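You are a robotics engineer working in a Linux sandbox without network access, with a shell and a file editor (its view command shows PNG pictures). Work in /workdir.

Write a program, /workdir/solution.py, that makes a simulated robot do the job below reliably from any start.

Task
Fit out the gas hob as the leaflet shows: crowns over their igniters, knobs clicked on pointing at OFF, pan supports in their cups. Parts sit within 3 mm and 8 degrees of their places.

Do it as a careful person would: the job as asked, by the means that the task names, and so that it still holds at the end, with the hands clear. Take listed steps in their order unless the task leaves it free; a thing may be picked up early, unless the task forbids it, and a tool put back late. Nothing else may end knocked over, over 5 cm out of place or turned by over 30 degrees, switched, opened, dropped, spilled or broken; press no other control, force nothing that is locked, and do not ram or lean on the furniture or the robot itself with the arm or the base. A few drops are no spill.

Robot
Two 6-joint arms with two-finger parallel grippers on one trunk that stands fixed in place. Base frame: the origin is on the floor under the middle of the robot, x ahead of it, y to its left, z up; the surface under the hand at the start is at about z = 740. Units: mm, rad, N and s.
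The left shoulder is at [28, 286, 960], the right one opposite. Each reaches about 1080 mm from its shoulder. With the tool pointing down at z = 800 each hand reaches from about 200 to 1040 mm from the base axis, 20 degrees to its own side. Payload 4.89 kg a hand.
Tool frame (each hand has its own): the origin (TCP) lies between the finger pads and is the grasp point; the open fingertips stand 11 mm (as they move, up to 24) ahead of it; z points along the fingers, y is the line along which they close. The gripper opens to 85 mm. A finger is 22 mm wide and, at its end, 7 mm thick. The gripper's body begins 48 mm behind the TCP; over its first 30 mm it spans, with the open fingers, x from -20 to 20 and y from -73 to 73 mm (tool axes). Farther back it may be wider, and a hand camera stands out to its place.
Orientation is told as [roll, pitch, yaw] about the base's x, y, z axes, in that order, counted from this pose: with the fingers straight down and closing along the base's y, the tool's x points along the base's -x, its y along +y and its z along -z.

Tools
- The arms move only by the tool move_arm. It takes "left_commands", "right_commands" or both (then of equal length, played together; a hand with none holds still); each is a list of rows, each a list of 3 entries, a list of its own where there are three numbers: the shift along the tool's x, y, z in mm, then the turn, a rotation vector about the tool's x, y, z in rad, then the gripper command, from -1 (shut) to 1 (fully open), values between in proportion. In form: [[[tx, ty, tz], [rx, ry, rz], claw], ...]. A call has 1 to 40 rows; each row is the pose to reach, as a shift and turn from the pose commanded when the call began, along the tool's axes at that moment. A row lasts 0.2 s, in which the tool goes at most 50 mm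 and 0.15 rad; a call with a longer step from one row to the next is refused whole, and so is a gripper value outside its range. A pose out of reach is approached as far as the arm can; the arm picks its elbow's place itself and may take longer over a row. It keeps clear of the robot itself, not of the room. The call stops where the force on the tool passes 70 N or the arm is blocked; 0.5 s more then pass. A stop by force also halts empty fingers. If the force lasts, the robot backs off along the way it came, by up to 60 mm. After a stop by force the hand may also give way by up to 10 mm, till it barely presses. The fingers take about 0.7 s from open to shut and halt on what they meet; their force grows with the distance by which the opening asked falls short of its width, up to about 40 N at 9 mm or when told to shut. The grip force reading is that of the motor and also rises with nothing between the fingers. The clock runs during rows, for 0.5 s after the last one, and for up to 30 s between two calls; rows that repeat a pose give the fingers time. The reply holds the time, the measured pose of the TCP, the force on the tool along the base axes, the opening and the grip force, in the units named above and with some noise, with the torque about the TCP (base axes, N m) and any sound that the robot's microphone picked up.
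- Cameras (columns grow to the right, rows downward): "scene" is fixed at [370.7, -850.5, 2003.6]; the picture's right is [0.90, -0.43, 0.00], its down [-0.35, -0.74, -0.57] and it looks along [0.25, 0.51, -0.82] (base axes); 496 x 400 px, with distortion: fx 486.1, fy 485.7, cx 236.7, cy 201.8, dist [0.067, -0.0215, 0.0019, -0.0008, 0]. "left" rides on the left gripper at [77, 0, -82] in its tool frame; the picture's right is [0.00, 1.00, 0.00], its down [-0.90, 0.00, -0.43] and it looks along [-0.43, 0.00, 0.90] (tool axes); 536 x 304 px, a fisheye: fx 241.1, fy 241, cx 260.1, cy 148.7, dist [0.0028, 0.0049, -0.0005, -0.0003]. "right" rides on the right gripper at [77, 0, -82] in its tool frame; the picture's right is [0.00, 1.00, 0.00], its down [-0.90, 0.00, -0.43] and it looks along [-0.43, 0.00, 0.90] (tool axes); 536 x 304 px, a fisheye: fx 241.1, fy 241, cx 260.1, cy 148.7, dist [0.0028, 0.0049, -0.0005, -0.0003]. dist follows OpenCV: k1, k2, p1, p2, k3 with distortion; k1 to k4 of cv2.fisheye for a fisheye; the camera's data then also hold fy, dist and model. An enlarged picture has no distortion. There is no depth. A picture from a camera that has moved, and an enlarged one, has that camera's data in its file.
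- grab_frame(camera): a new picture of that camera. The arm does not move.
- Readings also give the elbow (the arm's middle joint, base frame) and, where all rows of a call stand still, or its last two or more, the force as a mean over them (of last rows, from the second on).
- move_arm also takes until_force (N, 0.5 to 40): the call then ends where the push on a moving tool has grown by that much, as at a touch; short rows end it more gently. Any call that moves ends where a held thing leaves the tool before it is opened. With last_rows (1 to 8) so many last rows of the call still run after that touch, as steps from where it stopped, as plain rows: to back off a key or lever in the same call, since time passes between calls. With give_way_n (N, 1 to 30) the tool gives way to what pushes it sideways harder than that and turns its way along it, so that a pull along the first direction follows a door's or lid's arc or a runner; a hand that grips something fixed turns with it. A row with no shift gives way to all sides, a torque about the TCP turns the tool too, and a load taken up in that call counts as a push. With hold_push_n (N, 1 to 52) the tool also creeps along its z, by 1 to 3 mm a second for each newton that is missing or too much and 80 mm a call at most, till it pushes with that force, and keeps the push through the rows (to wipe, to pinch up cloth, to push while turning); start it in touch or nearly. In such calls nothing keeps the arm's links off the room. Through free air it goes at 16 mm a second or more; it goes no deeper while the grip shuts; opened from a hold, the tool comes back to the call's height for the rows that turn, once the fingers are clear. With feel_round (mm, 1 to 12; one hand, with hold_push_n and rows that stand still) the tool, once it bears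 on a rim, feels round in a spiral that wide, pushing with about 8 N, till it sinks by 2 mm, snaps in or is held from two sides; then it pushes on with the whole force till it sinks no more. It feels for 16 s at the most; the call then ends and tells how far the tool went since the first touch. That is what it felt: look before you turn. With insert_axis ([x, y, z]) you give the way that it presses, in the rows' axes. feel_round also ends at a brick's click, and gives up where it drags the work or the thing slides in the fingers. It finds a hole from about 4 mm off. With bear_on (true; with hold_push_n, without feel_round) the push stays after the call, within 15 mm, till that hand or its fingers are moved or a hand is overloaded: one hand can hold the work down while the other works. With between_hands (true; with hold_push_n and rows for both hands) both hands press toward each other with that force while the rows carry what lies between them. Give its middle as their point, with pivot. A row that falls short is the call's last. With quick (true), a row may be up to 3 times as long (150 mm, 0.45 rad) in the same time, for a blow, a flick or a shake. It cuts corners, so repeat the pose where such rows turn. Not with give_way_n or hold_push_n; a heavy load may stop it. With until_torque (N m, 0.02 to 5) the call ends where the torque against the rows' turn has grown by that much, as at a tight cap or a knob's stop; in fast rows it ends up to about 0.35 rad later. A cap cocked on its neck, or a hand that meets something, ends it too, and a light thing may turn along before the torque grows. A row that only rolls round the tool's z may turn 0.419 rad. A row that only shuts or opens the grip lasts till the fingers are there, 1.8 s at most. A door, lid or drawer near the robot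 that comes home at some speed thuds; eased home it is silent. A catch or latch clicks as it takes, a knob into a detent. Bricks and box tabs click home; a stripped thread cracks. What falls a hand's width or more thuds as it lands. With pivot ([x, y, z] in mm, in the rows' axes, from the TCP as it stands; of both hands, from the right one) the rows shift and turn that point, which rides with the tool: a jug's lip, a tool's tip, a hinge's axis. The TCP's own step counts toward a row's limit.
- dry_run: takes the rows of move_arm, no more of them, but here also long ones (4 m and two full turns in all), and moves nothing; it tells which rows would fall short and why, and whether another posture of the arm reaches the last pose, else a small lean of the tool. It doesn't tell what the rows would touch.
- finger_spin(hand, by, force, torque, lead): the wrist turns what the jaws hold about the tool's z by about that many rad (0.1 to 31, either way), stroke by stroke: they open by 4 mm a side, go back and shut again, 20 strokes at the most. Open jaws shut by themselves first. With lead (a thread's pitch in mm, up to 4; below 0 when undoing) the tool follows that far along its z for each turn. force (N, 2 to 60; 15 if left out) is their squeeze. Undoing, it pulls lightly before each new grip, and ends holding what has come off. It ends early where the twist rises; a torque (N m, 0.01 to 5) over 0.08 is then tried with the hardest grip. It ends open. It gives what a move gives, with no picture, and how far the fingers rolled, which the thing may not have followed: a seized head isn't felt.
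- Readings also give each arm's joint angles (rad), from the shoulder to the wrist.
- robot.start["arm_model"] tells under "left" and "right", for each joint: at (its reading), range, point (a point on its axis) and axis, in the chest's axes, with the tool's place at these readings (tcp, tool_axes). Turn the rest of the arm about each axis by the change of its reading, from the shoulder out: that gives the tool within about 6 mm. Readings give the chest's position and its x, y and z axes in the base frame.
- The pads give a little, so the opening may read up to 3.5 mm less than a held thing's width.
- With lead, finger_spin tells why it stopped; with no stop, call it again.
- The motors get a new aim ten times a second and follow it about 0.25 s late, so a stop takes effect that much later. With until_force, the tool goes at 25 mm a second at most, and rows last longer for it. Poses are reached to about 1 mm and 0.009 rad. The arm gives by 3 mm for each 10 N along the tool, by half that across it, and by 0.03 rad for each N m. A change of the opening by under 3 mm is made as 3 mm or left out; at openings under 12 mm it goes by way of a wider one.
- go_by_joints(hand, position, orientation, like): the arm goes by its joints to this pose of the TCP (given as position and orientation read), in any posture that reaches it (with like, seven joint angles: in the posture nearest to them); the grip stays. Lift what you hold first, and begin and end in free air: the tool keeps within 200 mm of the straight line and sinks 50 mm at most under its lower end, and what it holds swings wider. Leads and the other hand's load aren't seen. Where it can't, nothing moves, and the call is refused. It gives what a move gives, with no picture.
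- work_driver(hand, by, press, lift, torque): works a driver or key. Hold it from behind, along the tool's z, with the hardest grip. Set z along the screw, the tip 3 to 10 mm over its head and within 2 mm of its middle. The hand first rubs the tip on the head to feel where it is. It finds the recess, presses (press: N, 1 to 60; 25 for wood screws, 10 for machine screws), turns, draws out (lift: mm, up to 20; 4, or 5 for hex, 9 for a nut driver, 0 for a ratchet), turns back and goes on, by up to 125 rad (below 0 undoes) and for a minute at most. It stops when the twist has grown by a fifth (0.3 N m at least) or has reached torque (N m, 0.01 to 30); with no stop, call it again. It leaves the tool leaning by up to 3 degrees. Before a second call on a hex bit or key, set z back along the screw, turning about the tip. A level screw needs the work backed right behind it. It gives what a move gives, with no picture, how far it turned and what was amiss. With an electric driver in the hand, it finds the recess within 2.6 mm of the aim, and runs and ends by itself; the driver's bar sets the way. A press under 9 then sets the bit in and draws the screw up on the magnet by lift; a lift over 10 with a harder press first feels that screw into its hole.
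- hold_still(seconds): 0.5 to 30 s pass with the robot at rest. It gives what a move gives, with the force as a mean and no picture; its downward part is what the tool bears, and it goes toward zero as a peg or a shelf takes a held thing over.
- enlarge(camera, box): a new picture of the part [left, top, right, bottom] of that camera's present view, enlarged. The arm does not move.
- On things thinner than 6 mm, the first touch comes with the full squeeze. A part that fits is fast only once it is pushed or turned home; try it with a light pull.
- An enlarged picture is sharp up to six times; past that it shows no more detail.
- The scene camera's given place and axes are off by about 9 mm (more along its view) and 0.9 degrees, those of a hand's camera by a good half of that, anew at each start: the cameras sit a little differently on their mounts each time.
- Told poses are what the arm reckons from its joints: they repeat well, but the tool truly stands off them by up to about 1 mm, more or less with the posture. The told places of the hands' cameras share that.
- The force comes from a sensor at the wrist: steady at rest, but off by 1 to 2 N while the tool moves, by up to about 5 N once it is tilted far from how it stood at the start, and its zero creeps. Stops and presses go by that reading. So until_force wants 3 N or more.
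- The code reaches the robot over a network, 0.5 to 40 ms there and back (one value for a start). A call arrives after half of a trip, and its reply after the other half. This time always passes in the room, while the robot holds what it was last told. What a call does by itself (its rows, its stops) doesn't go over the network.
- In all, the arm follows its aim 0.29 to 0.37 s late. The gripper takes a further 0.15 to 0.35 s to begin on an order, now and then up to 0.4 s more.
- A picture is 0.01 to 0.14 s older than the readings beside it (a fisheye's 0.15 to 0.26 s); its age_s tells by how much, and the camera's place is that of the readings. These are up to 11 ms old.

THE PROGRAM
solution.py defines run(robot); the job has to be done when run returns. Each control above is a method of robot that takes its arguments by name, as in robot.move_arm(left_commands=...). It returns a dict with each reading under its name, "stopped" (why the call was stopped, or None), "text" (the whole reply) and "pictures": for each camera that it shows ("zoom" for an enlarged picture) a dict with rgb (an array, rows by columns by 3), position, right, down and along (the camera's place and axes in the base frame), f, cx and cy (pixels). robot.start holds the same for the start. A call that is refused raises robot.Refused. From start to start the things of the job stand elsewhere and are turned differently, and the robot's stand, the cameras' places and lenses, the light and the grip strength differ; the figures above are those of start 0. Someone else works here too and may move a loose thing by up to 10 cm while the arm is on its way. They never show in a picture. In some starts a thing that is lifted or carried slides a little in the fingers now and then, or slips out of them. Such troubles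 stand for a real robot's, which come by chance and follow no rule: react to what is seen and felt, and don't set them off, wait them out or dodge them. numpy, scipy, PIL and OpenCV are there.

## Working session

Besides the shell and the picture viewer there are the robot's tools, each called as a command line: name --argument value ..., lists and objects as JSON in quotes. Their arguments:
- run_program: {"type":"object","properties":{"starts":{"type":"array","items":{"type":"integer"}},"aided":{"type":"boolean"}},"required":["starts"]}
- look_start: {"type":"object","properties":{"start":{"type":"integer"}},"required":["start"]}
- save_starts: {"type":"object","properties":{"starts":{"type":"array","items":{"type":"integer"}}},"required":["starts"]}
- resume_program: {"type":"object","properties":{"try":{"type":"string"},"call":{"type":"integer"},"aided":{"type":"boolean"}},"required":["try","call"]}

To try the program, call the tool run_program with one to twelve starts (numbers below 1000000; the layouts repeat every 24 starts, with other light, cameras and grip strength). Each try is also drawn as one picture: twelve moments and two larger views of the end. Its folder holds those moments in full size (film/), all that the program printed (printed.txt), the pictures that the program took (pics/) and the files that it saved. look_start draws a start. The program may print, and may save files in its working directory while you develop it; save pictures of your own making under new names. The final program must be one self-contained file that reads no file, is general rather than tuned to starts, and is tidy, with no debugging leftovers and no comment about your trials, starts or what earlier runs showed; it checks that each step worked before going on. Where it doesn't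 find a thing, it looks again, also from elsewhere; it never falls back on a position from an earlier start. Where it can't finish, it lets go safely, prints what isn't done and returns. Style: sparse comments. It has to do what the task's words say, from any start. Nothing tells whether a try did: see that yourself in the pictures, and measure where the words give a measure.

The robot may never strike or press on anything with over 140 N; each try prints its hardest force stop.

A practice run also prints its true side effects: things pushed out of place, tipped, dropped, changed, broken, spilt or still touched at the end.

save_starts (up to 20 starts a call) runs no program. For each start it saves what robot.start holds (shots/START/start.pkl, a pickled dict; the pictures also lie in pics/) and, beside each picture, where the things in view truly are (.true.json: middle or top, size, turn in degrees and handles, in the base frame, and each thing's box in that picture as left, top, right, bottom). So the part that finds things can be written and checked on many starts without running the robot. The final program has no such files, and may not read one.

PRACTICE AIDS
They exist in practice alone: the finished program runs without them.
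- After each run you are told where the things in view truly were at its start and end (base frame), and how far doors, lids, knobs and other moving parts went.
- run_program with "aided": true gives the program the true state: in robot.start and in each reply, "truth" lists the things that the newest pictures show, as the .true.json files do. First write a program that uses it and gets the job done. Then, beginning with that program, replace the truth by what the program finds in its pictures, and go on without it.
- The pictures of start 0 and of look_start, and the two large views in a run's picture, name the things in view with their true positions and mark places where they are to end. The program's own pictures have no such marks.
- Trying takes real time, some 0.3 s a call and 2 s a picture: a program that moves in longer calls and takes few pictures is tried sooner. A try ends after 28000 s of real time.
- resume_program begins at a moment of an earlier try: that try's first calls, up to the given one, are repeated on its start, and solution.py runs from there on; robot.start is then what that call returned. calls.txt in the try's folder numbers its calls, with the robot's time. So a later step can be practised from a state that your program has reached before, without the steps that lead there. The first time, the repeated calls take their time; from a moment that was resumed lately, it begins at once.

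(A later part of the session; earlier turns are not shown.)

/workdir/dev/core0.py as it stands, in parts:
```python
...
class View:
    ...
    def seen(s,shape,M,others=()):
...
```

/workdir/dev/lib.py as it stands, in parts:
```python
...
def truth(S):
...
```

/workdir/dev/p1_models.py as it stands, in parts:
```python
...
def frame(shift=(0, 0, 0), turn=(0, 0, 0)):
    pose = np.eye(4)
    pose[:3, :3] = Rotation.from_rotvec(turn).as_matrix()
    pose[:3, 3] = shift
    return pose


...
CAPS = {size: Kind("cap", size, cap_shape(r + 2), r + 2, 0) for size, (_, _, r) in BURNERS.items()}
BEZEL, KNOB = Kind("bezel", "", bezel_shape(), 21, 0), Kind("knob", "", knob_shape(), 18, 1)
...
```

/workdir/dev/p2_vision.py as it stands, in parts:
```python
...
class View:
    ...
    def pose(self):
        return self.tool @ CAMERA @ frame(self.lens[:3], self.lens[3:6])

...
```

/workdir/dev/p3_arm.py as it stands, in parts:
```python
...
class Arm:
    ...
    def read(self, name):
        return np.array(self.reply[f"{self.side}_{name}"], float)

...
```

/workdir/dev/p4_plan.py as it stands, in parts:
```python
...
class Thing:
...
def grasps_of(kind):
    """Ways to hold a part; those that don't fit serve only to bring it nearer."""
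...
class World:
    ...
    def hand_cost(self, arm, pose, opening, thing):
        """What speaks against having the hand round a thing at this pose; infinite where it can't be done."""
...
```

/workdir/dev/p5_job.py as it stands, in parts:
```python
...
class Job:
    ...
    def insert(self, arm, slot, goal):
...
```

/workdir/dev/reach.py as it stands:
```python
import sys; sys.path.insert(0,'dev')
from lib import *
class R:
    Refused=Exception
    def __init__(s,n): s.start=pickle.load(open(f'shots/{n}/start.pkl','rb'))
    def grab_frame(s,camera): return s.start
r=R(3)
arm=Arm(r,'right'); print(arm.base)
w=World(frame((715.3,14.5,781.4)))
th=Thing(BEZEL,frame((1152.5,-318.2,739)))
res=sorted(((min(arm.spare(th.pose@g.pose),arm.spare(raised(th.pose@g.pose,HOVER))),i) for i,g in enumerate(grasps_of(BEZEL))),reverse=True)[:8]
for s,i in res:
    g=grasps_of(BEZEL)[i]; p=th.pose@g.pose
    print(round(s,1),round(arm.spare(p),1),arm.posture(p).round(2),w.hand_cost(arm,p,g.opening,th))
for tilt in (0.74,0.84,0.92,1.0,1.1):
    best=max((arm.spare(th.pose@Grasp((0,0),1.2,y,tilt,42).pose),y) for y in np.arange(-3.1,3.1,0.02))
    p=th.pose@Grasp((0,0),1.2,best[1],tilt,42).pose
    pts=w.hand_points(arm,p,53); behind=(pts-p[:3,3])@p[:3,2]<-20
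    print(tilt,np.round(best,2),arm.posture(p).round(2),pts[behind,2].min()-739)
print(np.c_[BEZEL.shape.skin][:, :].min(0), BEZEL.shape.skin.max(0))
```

```bash
cd /workdir; python3 - <<'E'
import glob,re,numpy as np
out=[];seen=set()
files=sorted(glob.glob('/workdir/runs/*/log.txt'))
for f in files:
    L=[l for l in open(f) if not l.startswith('   #')]
    for i,l in enumerate(L):
        if l.startswith('TROUBLE') and ('not where it should' in l or 'not between' in l):
            prev=[p for p in L[:i] if p.startswith('==')]
            if not prev: continue
            kind=l.split('the ')[1].split(' is')[0]
            nxt=[p for p in L[i:i+60] if p.startswith('spot') and f'] {kind} ' in p]
            if nxt:
                try:
                    a=np.array(re.findall(r'\[([^\]]*)\]',prev[-1])[0].split(),float)[:2]; b=np.array(re.findall(r'\[([^\]]*)\]',nxt[0])[0].split(),float)[:2]
                except Exception: continue
                d=np.linalg.norm(a-b); base=np.array([60,420*np.sign(a[1])])
                key=tuple((b/8).round())
                if 15<d<115 and key not in seen:
                    seen.add(key); out.append((round(np.linalg.norm(b-base)),round(np.linalg.norm(a-base)),round(d),kind,f.split('/')[-2]))
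print(len(files),len(out)); print(sorted(o[2] for o in out))
for o in sorted(out)[-8:]: print(*o)
# initial distances over all layouts
import sys; sys.path.insert(0,'dev')
from lib import truth
far=[]
for s in range(24):
    for t in truth(s):
        c=np.array(t['centre'][:2]); d=min(np.linalg.norm(c-(60,420)),np.linalg.norm(c-(60,-420)))
        if d>975 and t['centre'][2]<770: far.append((round(d),s,t.get('name','?')))
print(len(far),sorted(far)[::-1])
E
cat > /tmp/r2.py <<'E'
exec(open('dev/reach.py').read().split('th=Thing')[0])
for kind in (BEZEL,CAPS['small'],KNOB):
  for x in range(1100,1160,4):
    th=Thing(kind,frame((x,-318.2,739)))
    if min(w.hand_cost(arm,th.pose@g.pose,g.opening,th) for g in grasps_of(kind))==np.inf: print(kind.name,'first unreachable x',x,norm(th.pose[:2,3]-arm.base[:2]).round()); break
E
python3 /tmp/r2.py
```

```text
109 22
[53, 59, 60, 60, 67, 67, 68, 72, 72, 74, 76, 80, 81, 84, 85, 87, 94, 94, 97, 99, 100, 102]
752 823 72 bezel 039_start133
754 764 87 bezel 039_start129
790 734 60 knob 023_start7
795 861 67 medium cap 040_start136
839 765 74 large crown 024_start5
883 815 72 large cap 023_start15
914 1005 100 medium cap 032_start7
1097 1017 81 bezel 040_start147
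32 [(1057, 13, 'large burner cap'), (1055, 15, 'knob bezel'), (1049, 2, 'knob bezel'), (1046, 1, 'knob bezel'), (1044, 9, 'small burner cap'), (1042, 17, 'knob bezel'), (1027, 8, 'knob bezel'), (1024, 20, 'knob bezel'), (1023, 23, 'knob bezel'), (1021, 3, 'small burner cap'), (1020, 20, 'hob knob'), (1019, 10, 'knob bezel'), (1015, 3, 'knob bezel'), (1014, 13, 'knob bezel'), (1008, 4, 'hob knob'), (1005, 22, 'hob knob'), (1005, 7, 'medium burner cap'), (1002, 5, 'large burner cap'), (1000, 0, 'hob knob'), (998, 21, 'hob knob'), (997, 19, 'small burner cap'), (996, 18, 'knob bezel'), (995, 21, 'large burner cap'), (993, 10, 'hob knob'), (991, 6, 'medium burner cap'), (988, 15, 'knob bezel'), (986, 17, 'knob bezel'), (984, 23, 'knob bezel'), (983, 22, 'medium burner cap'), (980, 17, 'hob knob'), (979, 4, 'knob bezel'), (977, 16, 'knob bezel')]
[  59.9 -419.9  959.9]
bezel first unreachable x 1128 1073.0
small cap first unreachable x 1128 1073.0
knob first unreachable x 1132 1077.0
```

```bash
cd /workdir; cmp solution.py final_v3.py && cmp solution.py runs/038_start147/solution.py && echo "final build in place"; grep -h '^TROUBLE' runs/039_*/log.txt runs/040_*/log.txt | grep -E 'stopped' | sed -E 's/.*hand\): //; s/ t [0-9].*//' | cut -c1-70 | sort | uniq -c
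```

```text
final build in place
     18 the held thing left the tool; the commanded pose is now the measured o
```

run_program --starts '[148,149,150,151,152,153,154,155,156,157,158,159]' --aided false

```text
start 148: the program ran to its end; ended at 830 s after 429 calls; force stops 0; side effects: none; picture: runs/041_start148/film.png
truly, at the start (base frame, mm): small burner crown middle [731.0, -176.0, 750.0], turned 9.0 degrees; small burner cap middle [845.0, -201.0, 747.0], turned -11.0 degrees; medium burner crown middle [721.0, -261.0, 750.0], turned -98.0 degrees; medium burner cap middle [881.0, -307.0, 747.0], turned 28.0 degrees; large burner crown middle [592.0, -402.0, 750.0], turned -79.0 degrees; large burner cap middle [840.0, -454.0, 747.0], turned -177.0 degrees; knob bezel middle [935.0, -227.0, 744.0], turned 11.0 degrees; knob bezel middle [1033.0, -312.0, 744.0], turned 89.0 degrees; knob bezel middle [938.0, -428.0, 744.0], turned -15.0 degrees; long pan support middle [678.0, 554.0, 763.0], turned 168.0 degrees; square pan support middle [556.0, -234.0, 763.0], turned -92.0 degrees; hob knob middle [894.0, 401.0, 754.0], turned -114.0 degrees; hob knob middle [1068.0, 394.0, 754.0], turned -8.0 degrees; hob knob middle [878.0, 605.0, 754.0], turned -135.0 degrees
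truly, at the end (base frame, mm): small burner crown middle [669.0, 223.0, 793.0], turned -90.0 degrees; small burner cap middle [677.0, 223.0, 803.0], turned 19.0 degrees; medium burner crown middle [844.0, 223.0, 793.0], turned -90.0 degrees; medium burner cap middle [852.0, 222.0, 803.0], turned 58.0 degrees; large burner crown middle [784.0, 6.0, 793.0], turned -90.0 degrees; large burner cap middle [791.0, 6.0, 803.0], turned -127.0 degrees; knob bezel middle [540.0, 190.0, 786.0], turned 41.0 degrees; knob bezel middle [540.0, 40.0, 786.0], turned -81.0 degrees; knob bezel middle [540.0, 115.0, 786.0], turned 25.0 degrees; long pan support middle [765.0, 223.0, 805.0], turned 90.0 degrees; square pan support middle [792.0, 7.0, 805.0], turned -90.0 degrees; hob knob middle [540.0, 115.0, 808.0], turned -90.0 degrees; hob knob middle [540.0, 40.0, 808.0], turned -90.0 degrees; hob knob middle [540.0, 190.0, 808.0], turned -90.0 degrees
The hob is fitted out.

start 149: the program ran to its end; ended at 808 s after 424 calls; force stops 0; side effects: none; picture: runs/041_start149/film.png
truly, at the start (base frame, mm): small burner crown middle [741.0, -317.0, 750.0], turned -51.0 degrees; small burner cap middle [1003.0, -500.0, 747.0], turned 97.0 degrees; medium burner crown middle [744.0, -407.0, 750.0], turned -6.0 degrees; medium burner cap middle [844.0, -296.0, 747.0], turned -97.0 degrees; large burner crown middle [835.0, -533.0, 750.0], turned 59.0 degrees; large burner cap middle [1059.0, -349.0, 747.0], turned 20.0 degrees; knob bezel middle [601.0, -283.0, 744.0], turned 0.0 degrees; knob bezel middle [825.0, -433.0, 744.0], turned -1.0 degrees; knob bezel middle [920.0, -307.0, 744.0], turned 45.0 degrees; long pan support middle [646.0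, 461.0, 763.0], turned -167.0 degrees; square pan support middle [582.0, -451.0, 763.0], turned -168.0 degrees; hob knob middle [1000.0, 303.0, 754.0], turned -80.0 degrees; hob knob middle [890.0, 468.0, 754.0], turned 101.0 degrees; hob knob middle [883.0, 579.0, 754.0], turned 24.0 degrees
truly, at the end (base frame, mm): small burner crown middle [669.0, 123.0, 793.0], turned -90.0 degrees; small burner cap middle [676.0, 123.0, 803.0], turned 133.0 degrees; medium burner crown middle [844.0, 123.0, 793.0], turned -89.0 degrees; medium burner cap middle [850.0, 122.0, 803.0], turned -77.0 degrees; large burner crown middle [785.0, -93.0, 793.0], turned -91.0 degrees; large burner cap middle [793.0, -93.0, 803.0], turned 40.0 degrees; knob bezel middle [540.0, 90.0, 786.0], turned 90.0 degrees; knob bezel middle [540.0, 15.0, 786.0], turned 38.0 degrees; knob bezel middle [540.0, -61.0, 786.0], turned 75.0 degrees; long pan support middle [764.0, 123.0, 805.0], turned 90.0 degrees; square pan support middle [792.0, -93.0, 805.0], turned -180.0 degrees; hob knob middle [540.0, -60.0, 808.0], turned -90.0 degrees; hob knob middle [540.0, 15.0, 808.0], turned -90.0 degrees; hob knob middle [540.0, 90.0, 808.0], turned -90.0 degrees
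The hob is fitted out.

start 150: the program ran to its end; ended at 798 s after 417 calls; force stops 0; side effects: none; picture: runs/041_start150/film.png
truly, at the start (base frame, mm): small burner crown middle [790.0, -170.0, 750.0], turned 83.0 degrees; small burner cap middle [865.0, -197.0, 747.0], turned 162.0 degrees; medium burner crown middle [758.0, -302.0, 750.0], turned -95.0 degrees; medium burner cap middle [1044.0, -304.0, 747.0], turned -61.0 degrees; large burner crown middle [736.0, -435.0, 750.0], turned -174.0 degrees; large burner cap middle [890.0, -318.0, 747.0], turned -162.0 degrees; knob bezel middle [975.0, -449.0, 744.0], turned -97.0 degrees; knob bezel middle [952.0, -207.0, 744.0], turned -122.0 degrees; knob bezel middle [914.0, -474.0, 744.0], turned 10.0 degrees; long pan support middle [625.0, 553.0, 763.0], turned -155.0 degrees; square pan support middle [567.0, -290.0, 763.0], turned -98.0 degrees; hob knob middle [961.0, 453.0, 754.0], turned 116.0 degrees; hob knob middle [891.0, 515.0, 754.0], turned -180.0 degrees; hob knob middle [1025.0, 546.0, 754.0], turned 6.0 degrees
truly, at the end (base frame, mm): small burner crown middle [670.0, 223.0, 793.0], turned -90.0 degrees; small burner cap middle [678.0, 223.0, 803.0], turned -168.0 degrees; medium burner crown middle [844.0, 222.0, 793.0], turned -90.0 degrees; medium burner cap middle [851.0, 223.0, 803.0], turned -31.0 degrees; large burner crown middle [785.0, 7.0, 793.0], turned -90.0 degrees; large burner cap middle [792.0, 7.0, 803.0], turned -148.0 degrees; knob bezel middle [540.0, 39.0, 786.0], turned -58.0 degrees; knob bezel middle [540.0, 115.0, 786.0], turned -92.0 degrees; knob bezel middle [540.0, 190.0, 786.0], turned 60.0 degrees; long pan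 support middle [765.0, 223.0, 805.0], turned 90.0 degrees; square pan support middle [792.0, 6.0, 805.0], turned -90.0 degrees; hob knob middle [540.0, 115.0, 808.0], turned -90.0 degrees; hob knob middle [540.0, 190.0, 808.0], turned -90.0 degrees; hob knob middle [540.0, 40.0, 808.0], turned -90.0 degrees
The hob is fitted out.

start 151: the program ran to its end; ended at 934 s after 457 calls; force stops 0; side effects: none; picture: runs/041_start151/film.png
truly, at the start (base frame, mm): small burner crown middle [740.0, -209.0, 750.0], turned 110.0 degrees; small burner cap middle [848.0, -204.0, 747.0], turned -154.0 degrees; medium burner crown middle [757.0, -300.0, 750.0], turned -6.0 degrees; medium burner cap middle [1053.0, -267.0, 747.0], turned 106.0 degrees; large burner crown middle [738.0, -396.0, 750.0], turned -75.0 degrees; large burner cap middle [1014.0, -499.0, 747.0], turned -166.0 degrees; knob bezel middle [924.0, -237.0, 744.0], turned 155.0 degrees; knob bezel middle [825.0, -371.0, 744.0], turned -177.0 degrees; knob bezel middle [888.0, -333.0, 744.0], turned -91.0 degrees; long pan support middle [642.0, 477.0, 763.0], turned -93.0 degrees; square pan support middle [546.0, -306.0, 763.0], turned 81.0 degrees; hob knob middle [935.0, 356.0, 754.0], turned 72.0 degrees; hob knob middle [902.0, 416.0, 754.0], turned -155.0 degrees; hob knob middle [764.0, 617.0, 754.0], turned 173.0 degrees
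truly, at the end (base frame, mm): small burner crown middle [669.0, 172.0, 793.0], turned -91.0 degrees; small burner cap middle [676.0, 172.0, 803.0], turned 156.0 degrees; medium burner crown middle [845.0, 173.0, 793.0], turned -90.0 degrees; medium burner cap middle [851.0, 172.0, 803.0], turned -119.0 degrees; large burner crown middle [784.0, -43.0, 793.0], turned -90.0 degrees; large burner cap middle [791.0, -44.0, 803.0], turned -136.0 degrees; knob bezel middle [540.0, -11.0, 786.0], turned 135.0 degrees; knob bezel middle [540.0, 140.0, 786.0], turned -142.0 degrees; knob bezel middle [540.0, 65.0, 786.0], turned -60.0 degrees; long pan support middle [765.0, 173.0, 805.0], turned -90.0 degrees; square pan support middle [792.0, -43.0, 805.0], turned 90.0 degrees; hob knob middle [540.0, -10.0, 808.0], turned -90.0 degrees; hob knob middle [540.0, 65.0, 808.0], turned -90.0 degrees; hob knob middle [540.0, 140.0, 808.0], turned -90.0 degrees
The hob is fitted out.

start 152: the program ran to its end; ended at 780 s after 425 calls; force stops 0; side effects: none; picture: runs/041_start152/film.png
truly, at the start (base frame, mm): small burner crown middle [712.0, -226.0, 750.0], turned -170.0 degrees; small burner cap middle [892.0, -289.0, 747.0], turned 131.0 degrees; medium burner crown middle [726.0, -318.0, 750.0], turned -130.0 degrees; medium burner cap middle [989.0, -282.0, 747.0], turned -103.0 degrees; large burner crown middle [724.0, -438.0, 750.0], turned 131.0 degrees; large burner cap middle [857.0, -410.0, 747.0], turned -79.0 degrees; knob bezel middle [804.0, -227.0, 744.0], turned 62.0 degrees; knob bezel middle [1062.0, -193.0, 744.0], turned -1.0 degrees; knob bezel middle [974.0, -389.0, 744.0], turned 83.0 degrees; long pan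 support middle [634.0, 454.0, 763.0], turned -88.0 degrees; square pan support middle [560.0, -405.0, 763.0], turned 175.0 degrees; hob knob middle [870.0, 361.0, 754.0], turned -68.0 degrees; hob knob middle [951.0, 443.0, 754.0], turned -90.0 degrees; hob knob middle [966.0, 542.0, 754.0], turned -103.0 degrees
truly, at the end (base frame, mm): small burner crown middle [669.0, 173.0, 793.0], turned -89.0 degrees; small burner cap middle [677.0, 172.0, 803.0], turned 171.0 degrees; medium burner crown middle [844.0, 173.0, 793.0], turned -90.0 degrees; medium burner cap middle [852.0, 173.0, 803.0], turned -73.0 degrees; large burner crown middle [785.0, -43.0, 793.0], turned -90.0 degrees; large burner cap middle [792.0, -44.0, 803.0], turned -30.0 degrees; knob bezel middle [540.0, 140.0, 786.0], turned 22.0 degrees; knob bezel middle [540.0, -10.0, 786.0], turned 157.0 degrees; knob bezel middle [540.0, 65.0, 786.0], turned 123.0 degrees; long pan support middle [765.0, 172.0, 805.0], turned -90.0 degrees; square pan support middle [792.0, -43.0, 805.0], turned 180.0 degrees; hob knob middle [540.0, 140.0, 808.0], turned -90.0 degrees; hob knob middle [540.0, 65.0, 808.0], turned -90.0 degrees; hob knob middle [540.0, -10.0, 808.0], turned -90.0 degrees
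The hob is fitted out.

start 153: the program ran to its end; ended at 799 s after 410 calls; force stops 0; side effects: none; picture: runs/041_start153/film.png
truly, at the start (base frame, mm): small burner crown middle [815.0, -296.0, 750.0], turned -107.0 degrees; small burner cap middle [1104.0, -389.0, 747.0], turned 109.0 degrees; medium burner crown middle [706.0, -361.0, 750.0], turned -114.0 degrees; medium burner cap middle [914.0, -270.0, 747.0], turned 180.0 degrees; large burner crown middle [848.0, -511.0, 750.0], turned -61.0 degrees; large burner cap middle [969.0, -545.0, 747.0], turned -113.0 degrees; knob bezel middle [903.0, -405.0, 744.0], turned 139.0 degrees; knob bezel middle [823.0, -379.0, 744.0], turned -113.0 degrees; knob bezel middle [661.0, -536.0, 744.0], turned 176.0 degrees; long pan support middle [666.0, 369.0, 763.0], turned -88.0 degrees; square pan support middle [556.0, -364.0, 763.0], turned -89.0 degrees; hob knob middle [882.0, 306.0, 754.0], turned 134.0 degrees; hob knob middle [939.0, 387.0, 754.0], turned 113.0 degrees; hob knob middle [975.0, 478.0, 754.0], turned 55.0 degrees
truly, at the end (base frame, mm): small burner crown middle [671.0, 123.0, 793.0], turned -90.0 degrees; small burner cap middle [679.0, 123.0, 803.0], turned 138.0 degrees; medium burner crown middle [844.0, 122.0, 793.0], turned -90.0 degrees; medium burner cap middle [851.0, 122.0, 803.0], turned -101.0 degrees; large burner crown middle [784.0, -93.0, 793.0], turned -90.0 degrees; large burner cap middle [791.0, -94.0, 803.0], turned -83.0 degrees; knob bezel middle [540.0, -60.0, 786.0], turned 169.0 degrees; knob bezel middle [540.0, 15.0, 786.0], turned -73.0 degrees; knob bezel middle [540.0, 90.0, 786.0], turned -123.0 degrees; long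 pan support middle [765.0, 123.0, 805.0], turned -90.0 degrees; square pan support middle [792.0, -93.0, 805.0], turned -90.0 degrees; hob knob middle [540.0, 90.0, 808.0], turned -90.0 degrees; hob knob middle [540.0, 15.0, 808.0], turned -90.0 degrees; hob knob middle [540.0, -60.0, 808.0], turned -90.0 degrees
The hob is fitted out.

start 154: the program ran to its end; ended at 762 s after 398 calls; force stops 0; side effects: none; picture: runs/041_start154/film.png
truly, at the start (base frame, mm): small burner crown middle [792.0, -339.0, 750.0], turned -67.0 degrees; small burner cap middle [549.0, -543.0, 747.0], turned -177.0 degrees; medium burner crown middle [748.0, -441.0, 750.0], turned -176.0 degrees; medium burner cap middle [963.0, -372.0, 747.0], turned -2.0 degrees; large burner crown middle [798.0, -563.0, 750.0], turned -50.0 degrees; large burner cap middle [968.0, -568.0, 747.0], turned -69.0 degrees; knob bezel middle [1078.0, -387.0, 744.0], turned 144.0 degrees; knob bezel middle [978.0, -474.0, 744.0], turned -41.0 degrees; knob bezel middle [870.0, -346.0, 744.0], turned 94.0 degrees; long pan support middle [640.0, 328.0, 763.0], turned -93.0 degrees; square pan support middle [595.0, -407.0, 763.0], turned -92.0 degrees; hob knob middle [888.0, 262.0, 754.0], turned -74.0 degrees; hob knob middle [1046.0, 300.0, 754.0], turned 90.0 degrees; hob knob middle [908.0, 416.0, 754.0], turned -110.0 degrees
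truly, at the end (base frame, mm): small burner crown middle [669.0, 73.0, 793.0], turned -90.0 degrees; small burner cap middle [677.0, 73.0, 803.0], turned -117.0 degrees; medium burner crown middle [844.0, 73.0, 793.0], turned -90.0 degrees; medium burner cap middle [852.0, 73.0, 803.0], turned 24.0 degrees; large burner crown middle [785.0, -142.0, 793.0], turned -90.0 degrees; large burner cap middle [792.0, -143.0, 803.0], turned -39.0 degrees; knob bezel middle [540.0, -110.0, 786.0], turned -57.0 degrees; knob bezel middle [540.0, -35.0, 786.0], turned -1.0 degrees; knob bezel middle [540.0, 40.0, 786.0], turned 124.0 degrees; long pan support middle [765.0, 73.0, 805.0], turned -90.0 degrees; square pan support middle [792.0, -143.0, 805.0], turned -90.0 degrees; hob knob middle [540.0, 40.0, 808.0], turned -90.0 degrees; hob knob middle [540.0, -110.0, 808.0], turned -90.0 degrees; hob knob middle [540.0, -35.0, 808.0], turned -90.0 degrees
The hob is fitted out.

start 155: the program ran to its end; ended at 824 s after 444 calls; force stops 0; side effects: none; picture: runs/041_start155/film.png
truly, at the start (base frame, mm): small burner crown middle [725.0, -238.0, 750.0], turned -76.0 degrees; small burner cap middle [818.0, -226.0, 747.0], turned -81.0 degrees; medium burner crown middle [729.0, -314.0, 750.0], turned -125.0 degrees; medium burner cap middle [831.0, -311.0, 747.0], turned -162.0 degrees; large burner crown middle [758.0, -434.0, 750.0], turned -124.0 degrees; large burner cap middle [1006.0, -328.0, 747.0], turned 123.0 degrees; knob bezel middle [885.0, -233.0, 744.0], turned -177.0 degrees; knob bezel middle [869.0, -485.0, 744.0], turned 64.0 degrees; knob bezel middle [626.0, -442.0, 744.0], turned 100.0 degrees; long pan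 support middle [647.0, 441.0, 763.0], turned -95.0 degrees; square pan support middle [572.0, -300.0, 763.0], turned -90.0 degrees; hob knob middle [999.0, 373.0, 754.0], turned -76.0 degrees; hob knob middle [1026.0, 468.0, 754.0], turned -97.0 degrees; hob knob middle [859.0, 609.0, 754.0], turned 81.0 degrees
truly, at the end (base frame, mm): small burner crown middle [669.0, 173.0, 793.0], turned -90.0 degrees; small burner cap middle [677.0, 172.0, 803.0], turned 29.0 degrees; medium burner crown middle [845.0, 172.0, 793.0], turned -90.0 degrees; medium burner cap middle [852.0, 173.0, 803.0], turned -132.0 degrees; large burner crown middle [785.0, -43.0, 793.0], turned -90.0 degrees; large burner cap middle [792.0, -43.0, 803.0], turned 153.0 degrees; knob bezel middle [540.0, -10.0, 786.0], turned 152.0 degrees; knob bezel middle [540.0, 65.0, 786.0], turned 114.0 degrees; knob bezel middle [540.0, 140.0, 786.0], turned -160.0 degrees; long pan support middle [765.0, 173.0, 805.0], turned -90.0 degrees; square pan support middle [792.0, -44.0, 805.0], turned -90.0 degrees; hob knob middle [540.0, 65.0, 808.0], turned -90.0 degrees; hob knob middle [540.0, -10.0, 808.0], turned -90.0 degrees; hob knob middle [540.0, 140.0, 808.0], turned -90.0 degrees
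The hob is fitted out.

start 156: the program ran to its end; ended at 716 s after 377 calls; force stops 0; side effects: none; picture: runs/041_start156/film.png
truly, at the start (base frame, mm): small burner crown middle [607.0, 113.0, 750.0], turned 152.0 degrees; small burner cap middle [683.0, 80.0, 747.0], turned -67.0 degrees; medium burner crown middle [597.0, 12.0, 750.0], turned 94.0 degrees; medium burner cap middle [698.0, 3.0, 747.0], turned -85.0 degrees; large burner crown middle [525.0, -116.0, 750.0], turned 23.0 degrees; large burner cap middle [814.0, 65.0, 747.0], turned -117.0 degrees; knob bezel middle [976.0, 93.0, 744.0], turned 50.0 degrees; knob bezel middle [672.0, -99.0, 744.0], turned -150.0 degrees; knob bezel middle [858.0, -81.0, 744.0], turned -105.0 degrees; long pan support middle [507.0, 792.0, 763.0], turned -90.0 degrees; square pan support middle [411.0, 61.0, 763.0], turned -87.0 degrees; hob knob middle [804.0, 738.0, 754.0], turned 46.0 degrees; hob knob middle [854.0, 798.0, 754.0], turned -83.0 degrees; hob knob middle [718.0, 949.0, 754.0], turned -71.0 degrees
truly, at the end (base frame, mm): small burner crown middle [520.0, 522.0, 793.0], turned -90.0 degrees; small burner cap middle [527.0, 523.0, 803.0], turned -17.0 degrees; medium burner crown middle [694.0, 522.0, 793.0], turned -90.0 degrees; medium burner cap middle [701.0, 523.0, 803.0], turned -35.0 degrees; large burner crown middle [634.0, 307.0, 793.0], turned -89.0 degrees; large burner cap middle [642.0, 306.0, 803.0], turned -97.0 degrees; knob bezel middle [390.0, 340.0, 786.0], turned -90.0 degrees; knob bezel middle [390.0, 490.0, 786.0], turned -90.0 degrees; knob bezel middle [390.0, 415.0, 786.0], turned -75.0 degrees; long pan support middle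 [615.0, 522.0, 805.0], turned -90.0 degrees; square pan support middle [642.0, 307.0, 805.0], turned -90.0 degrees; hob knob middle [390.0, 415.0, 808.0], turned -90.0 degrees; hob knob middle [390.0, 340.0, 808.0], turned -90.0 degrees; hob knob middle [390.0, 490.0, 808.0], turned -90.0 degrees
The hob is fitted out.

start 157: the program ran to its end; ended at 838 s after 431 calls; force stops 0; side effects: none; picture: runs/041_start157/film.png
truly, at the start (base frame, mm): small burner crown middle [700.0, -296.0, 750.0], turned 37.0 degrees; small burner cap middle [720.0, -393.0, 747.0], turned 77.0 degrees; medium burner crown middle [804.0, -368.0, 750.0], turned -118.0 degrees; medium burner cap middle [917.0, -532.0, 747.0], turned -60.0 degrees; large burner crown middle [787.0, -549.0, 750.0], turned -59.0 degrees; large burner cap middle [1098.0, -221.0, 747.0], turned -87.0 degrees; knob bezel middle [951.0, -297.0, 744.0], turned 84.0 degrees; knob bezel middle [871.0, -278.0, 744.0], turned -36.0 degrees; knob bezel middle [1071.0, -340.0, 744.0], turned 65.0 degrees; long pan support middle [705.0, 413.0, 763.0], turned 96.0 degrees; square pan support middle [558.0, -366.0, 763.0], turned 178.0 degrees; hob knob middle [971.0, 281.0, 754.0], turned 51.0 degrees; hob knob middle [976.0, 390.0, 754.0], turned 68.0 degrees; hob knob middle [976.0, 481.0, 754.0], turned 179.0 degrees
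truly, at the end (base frame, mm): small burner crown middle [669.0, 123.0, 793.0], turned -90.0 degrees; small burner cap middle [676.0, 123.0, 803.0], turned 111.0 degrees; medium burner crown middle [844.0, 122.0, 793.0], turned -90.0 degrees; medium burner cap middle [851.0, 122.0, 803.0], turned -10.0 degrees; large burner crown middle [784.0, -93.0, 793.0], turned -90.0 degrees; large burner cap middle [792.0, -93.0, 803.0], turned -67.0 degrees; knob bezel middle [540.0, 15.0, 786.0], turned 117.0 degrees; knob bezel middle [540.0, 90.0, 786.0], turned 63.0 degrees; knob bezel middle [540.0, -60.0, 786.0], turned -134.0 degrees; long pan support middle [765.0, 123.0, 805.0], turned 90.0 degrees; square pan support middle [792.0, -94.0, 805.0], turned 180.0 degrees; hob knob middle [540.0, 90.0, 808.0], turned -90.0 degrees; hob knob middle [540.0, -60.0, 808.0], turned -90.0 degrees; hob knob middle [540.0, 15.0, 808.0], turned -90.0 degrees
The hob is fitted out.

start 158: the program ran to its end; ended at 913 s after 456 calls; force stops 0; side effects: none; picture: runs/041_start158/film.png
truly, at the start (base frame, mm): small burner crown middle [704.0, -322.0, 750.0], turned 28.0 degrees; small burner cap middle [803.0, -317.0, 747.0], turned 162.0 degrees; medium burner crown middle [719.0, -420.0, 750.0], turned -103.0 degrees; medium burner cap middle [822.0, -428.0, 747.0], turned -77.0 degrees; large burner crown middle [592.0, -605.0, 750.0], turned -49.0 degrees; large burner cap middle [814.0, -557.0, 747.0], turned 14.0 degrees; knob bezel middle [902.0, -401.0, 744.0], turned 161.0 degrees; knob bezel middle [991.0, -387.0, 744.0], turned 122.0 degrees; knob bezel middle [901.0, -482.0, 744.0], turned -125.0 degrees; long pan support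 middle [653.0, 357.0, 763.0], turned -93.0 degrees; square pan support middle [563.0, -433.0, 763.0], turned -88.0 degrees; hob knob middle [981.0, 306.0, 754.0], turned 152.0 degrees; hob knob middle [1003.0, 235.0, 754.0], turned 81.0 degrees; hob knob middle [923.0, 401.0, 754.0], turned -96.0 degrees
truly, at the end (base frame, mm): small burner crown middle [671.0, 73.0, 793.0], turned -90.0 degrees; small burner cap middle [679.0, 72.0, 803.0], turned -138.0 degrees; medium burner crown middle [844.0, 73.0, 793.0], turned -90.0 degrees; medium burner cap middle [851.0, 73.0, 803.0], turned -48.0 degrees; large burner crown middle [784.0, -143.0, 793.0], turned -90.0 degrees; large burner cap middle [792.0, -144.0, 803.0], turned 4.0 degrees; knob bezel middle [540.0, -35.0, 786.0], turned -159.0 degrees; knob bezel middle [540.0, -110.0, 786.0], turned 141.0 degrees; knob bezel middle [540.0, 40.0, 786.0], turned -85.0 degrees; long pan support middle [765.0, 73.0, 805.0], turned -90.0 degrees; square pan support middle [792.0, -143.0, 805.0], turned -90.0 degrees; hob knob middle [540.0, -35.0, 808.0], turned -90.0 degrees; hob knob middle [540.0, -110.0, 808.0], turned -90.0 degrees; hob knob middle [540.0, 40.0, 808.0], turned -90.0 degrees
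The hob is fitted out.

start 159: the program ran to its end; ended at 768 s after 394 calls; force stops 0; side effects: none; picture: runs/041_start159/film.png
truly, at the start (base frame, mm): small burner crown middle [753.0, -335.0, 750.0], turned 163.0 degrees; small burner cap middle [955.0, -305.0, 747.0], turned 50.0 degrees; medium burner crown middle [797.0, -462.0, 750.0], turned -5.0 degrees; medium burner cap middle [928.0, -392.0, 747.0], turned -90.0 degrees; large burner crown middle [743.0, -586.0, 750.0], turned -123.0 degrees; large burner cap middle [853.0, -606.0, 747.0], turned -107.0 degrees; knob bezel middle [1107.0, -288.0, 744.0], turned 153.0 degrees; knob bezel middle [842.0, -308.0, 744.0], turned -129.0 degrees; knob bezel middle [1040.0, -549.0, 744.0], turned -129.0 degrees; long pan support middle [656.0, 374.0, 763.0], turned -91.0 degrees; square pan support middle [561.0, -441.0, 763.0], turned -87.0 degrees; hob knob middle [973.0, 279.0, 754.0], turned -107.0 degrees; hob knob middle [916.0, 404.0, 754.0], turned -123.0 degrees; hob knob middle [879.0, 488.0, 754.0], turned -53.0 degrees
truly, at the end (base frame, mm): small burner crown middle [670.0, 73.0, 793.0], turned -90.0 degrees; small burner cap middle [677.0, 74.0, 803.0], turned 0.0 degrees; medium burner crown middle [844.0, 72.0, 793.0], turned -90.0 degrees; medium burner cap middle [851.0, 72.0, 803.0], turned -50.0 degrees; large burner crown middle [785.0, -143.0, 793.0], turned -90.0 degrees; large burner cap middle [792.0, -144.0, 803.0], turned -47.0 degrees; knob bezel middle [540.0, -111.0, 786.0], turned -49.0 degrees; knob bezel middle [540.0, 40.0, 786.0], turned -8.0 degrees; knob bezel middle [540.0, -35.0, 786.0], turned 71.0 degrees; long pan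 support middle [765.0, 72.0, 805.0], turned -90.0 degrees; square pan support middle [792.0, -143.0, 805.0], turned -90.0 degrees; hob knob middle [540.0, -110.0, 808.0], turned -90.0 degrees; hob knob middle [540.0, -35.0, 808.0], turned -90.0 degrees; hob knob middle [540.0, 40.0, 808.0], turned -90.0 degrees
The hob is fitted out.
```

```bash
cd /workdir; for r in 037_start124 038_start147 041_start159; do cmp solution.py runs/$r/solution.py && echo "same as $r"; done; grep -cE 'log\(|keep\(|#D|pickle|open\(|truth' solution.py; cat runs/037_*/printed.txt runs/038_*/printed.txt runs/041_*/printed.txt | sort | uniq -c
```

```text
same as 037_start124
same as 038_start147
same as 041_start159
0
     36 The hob is fitted out.
```

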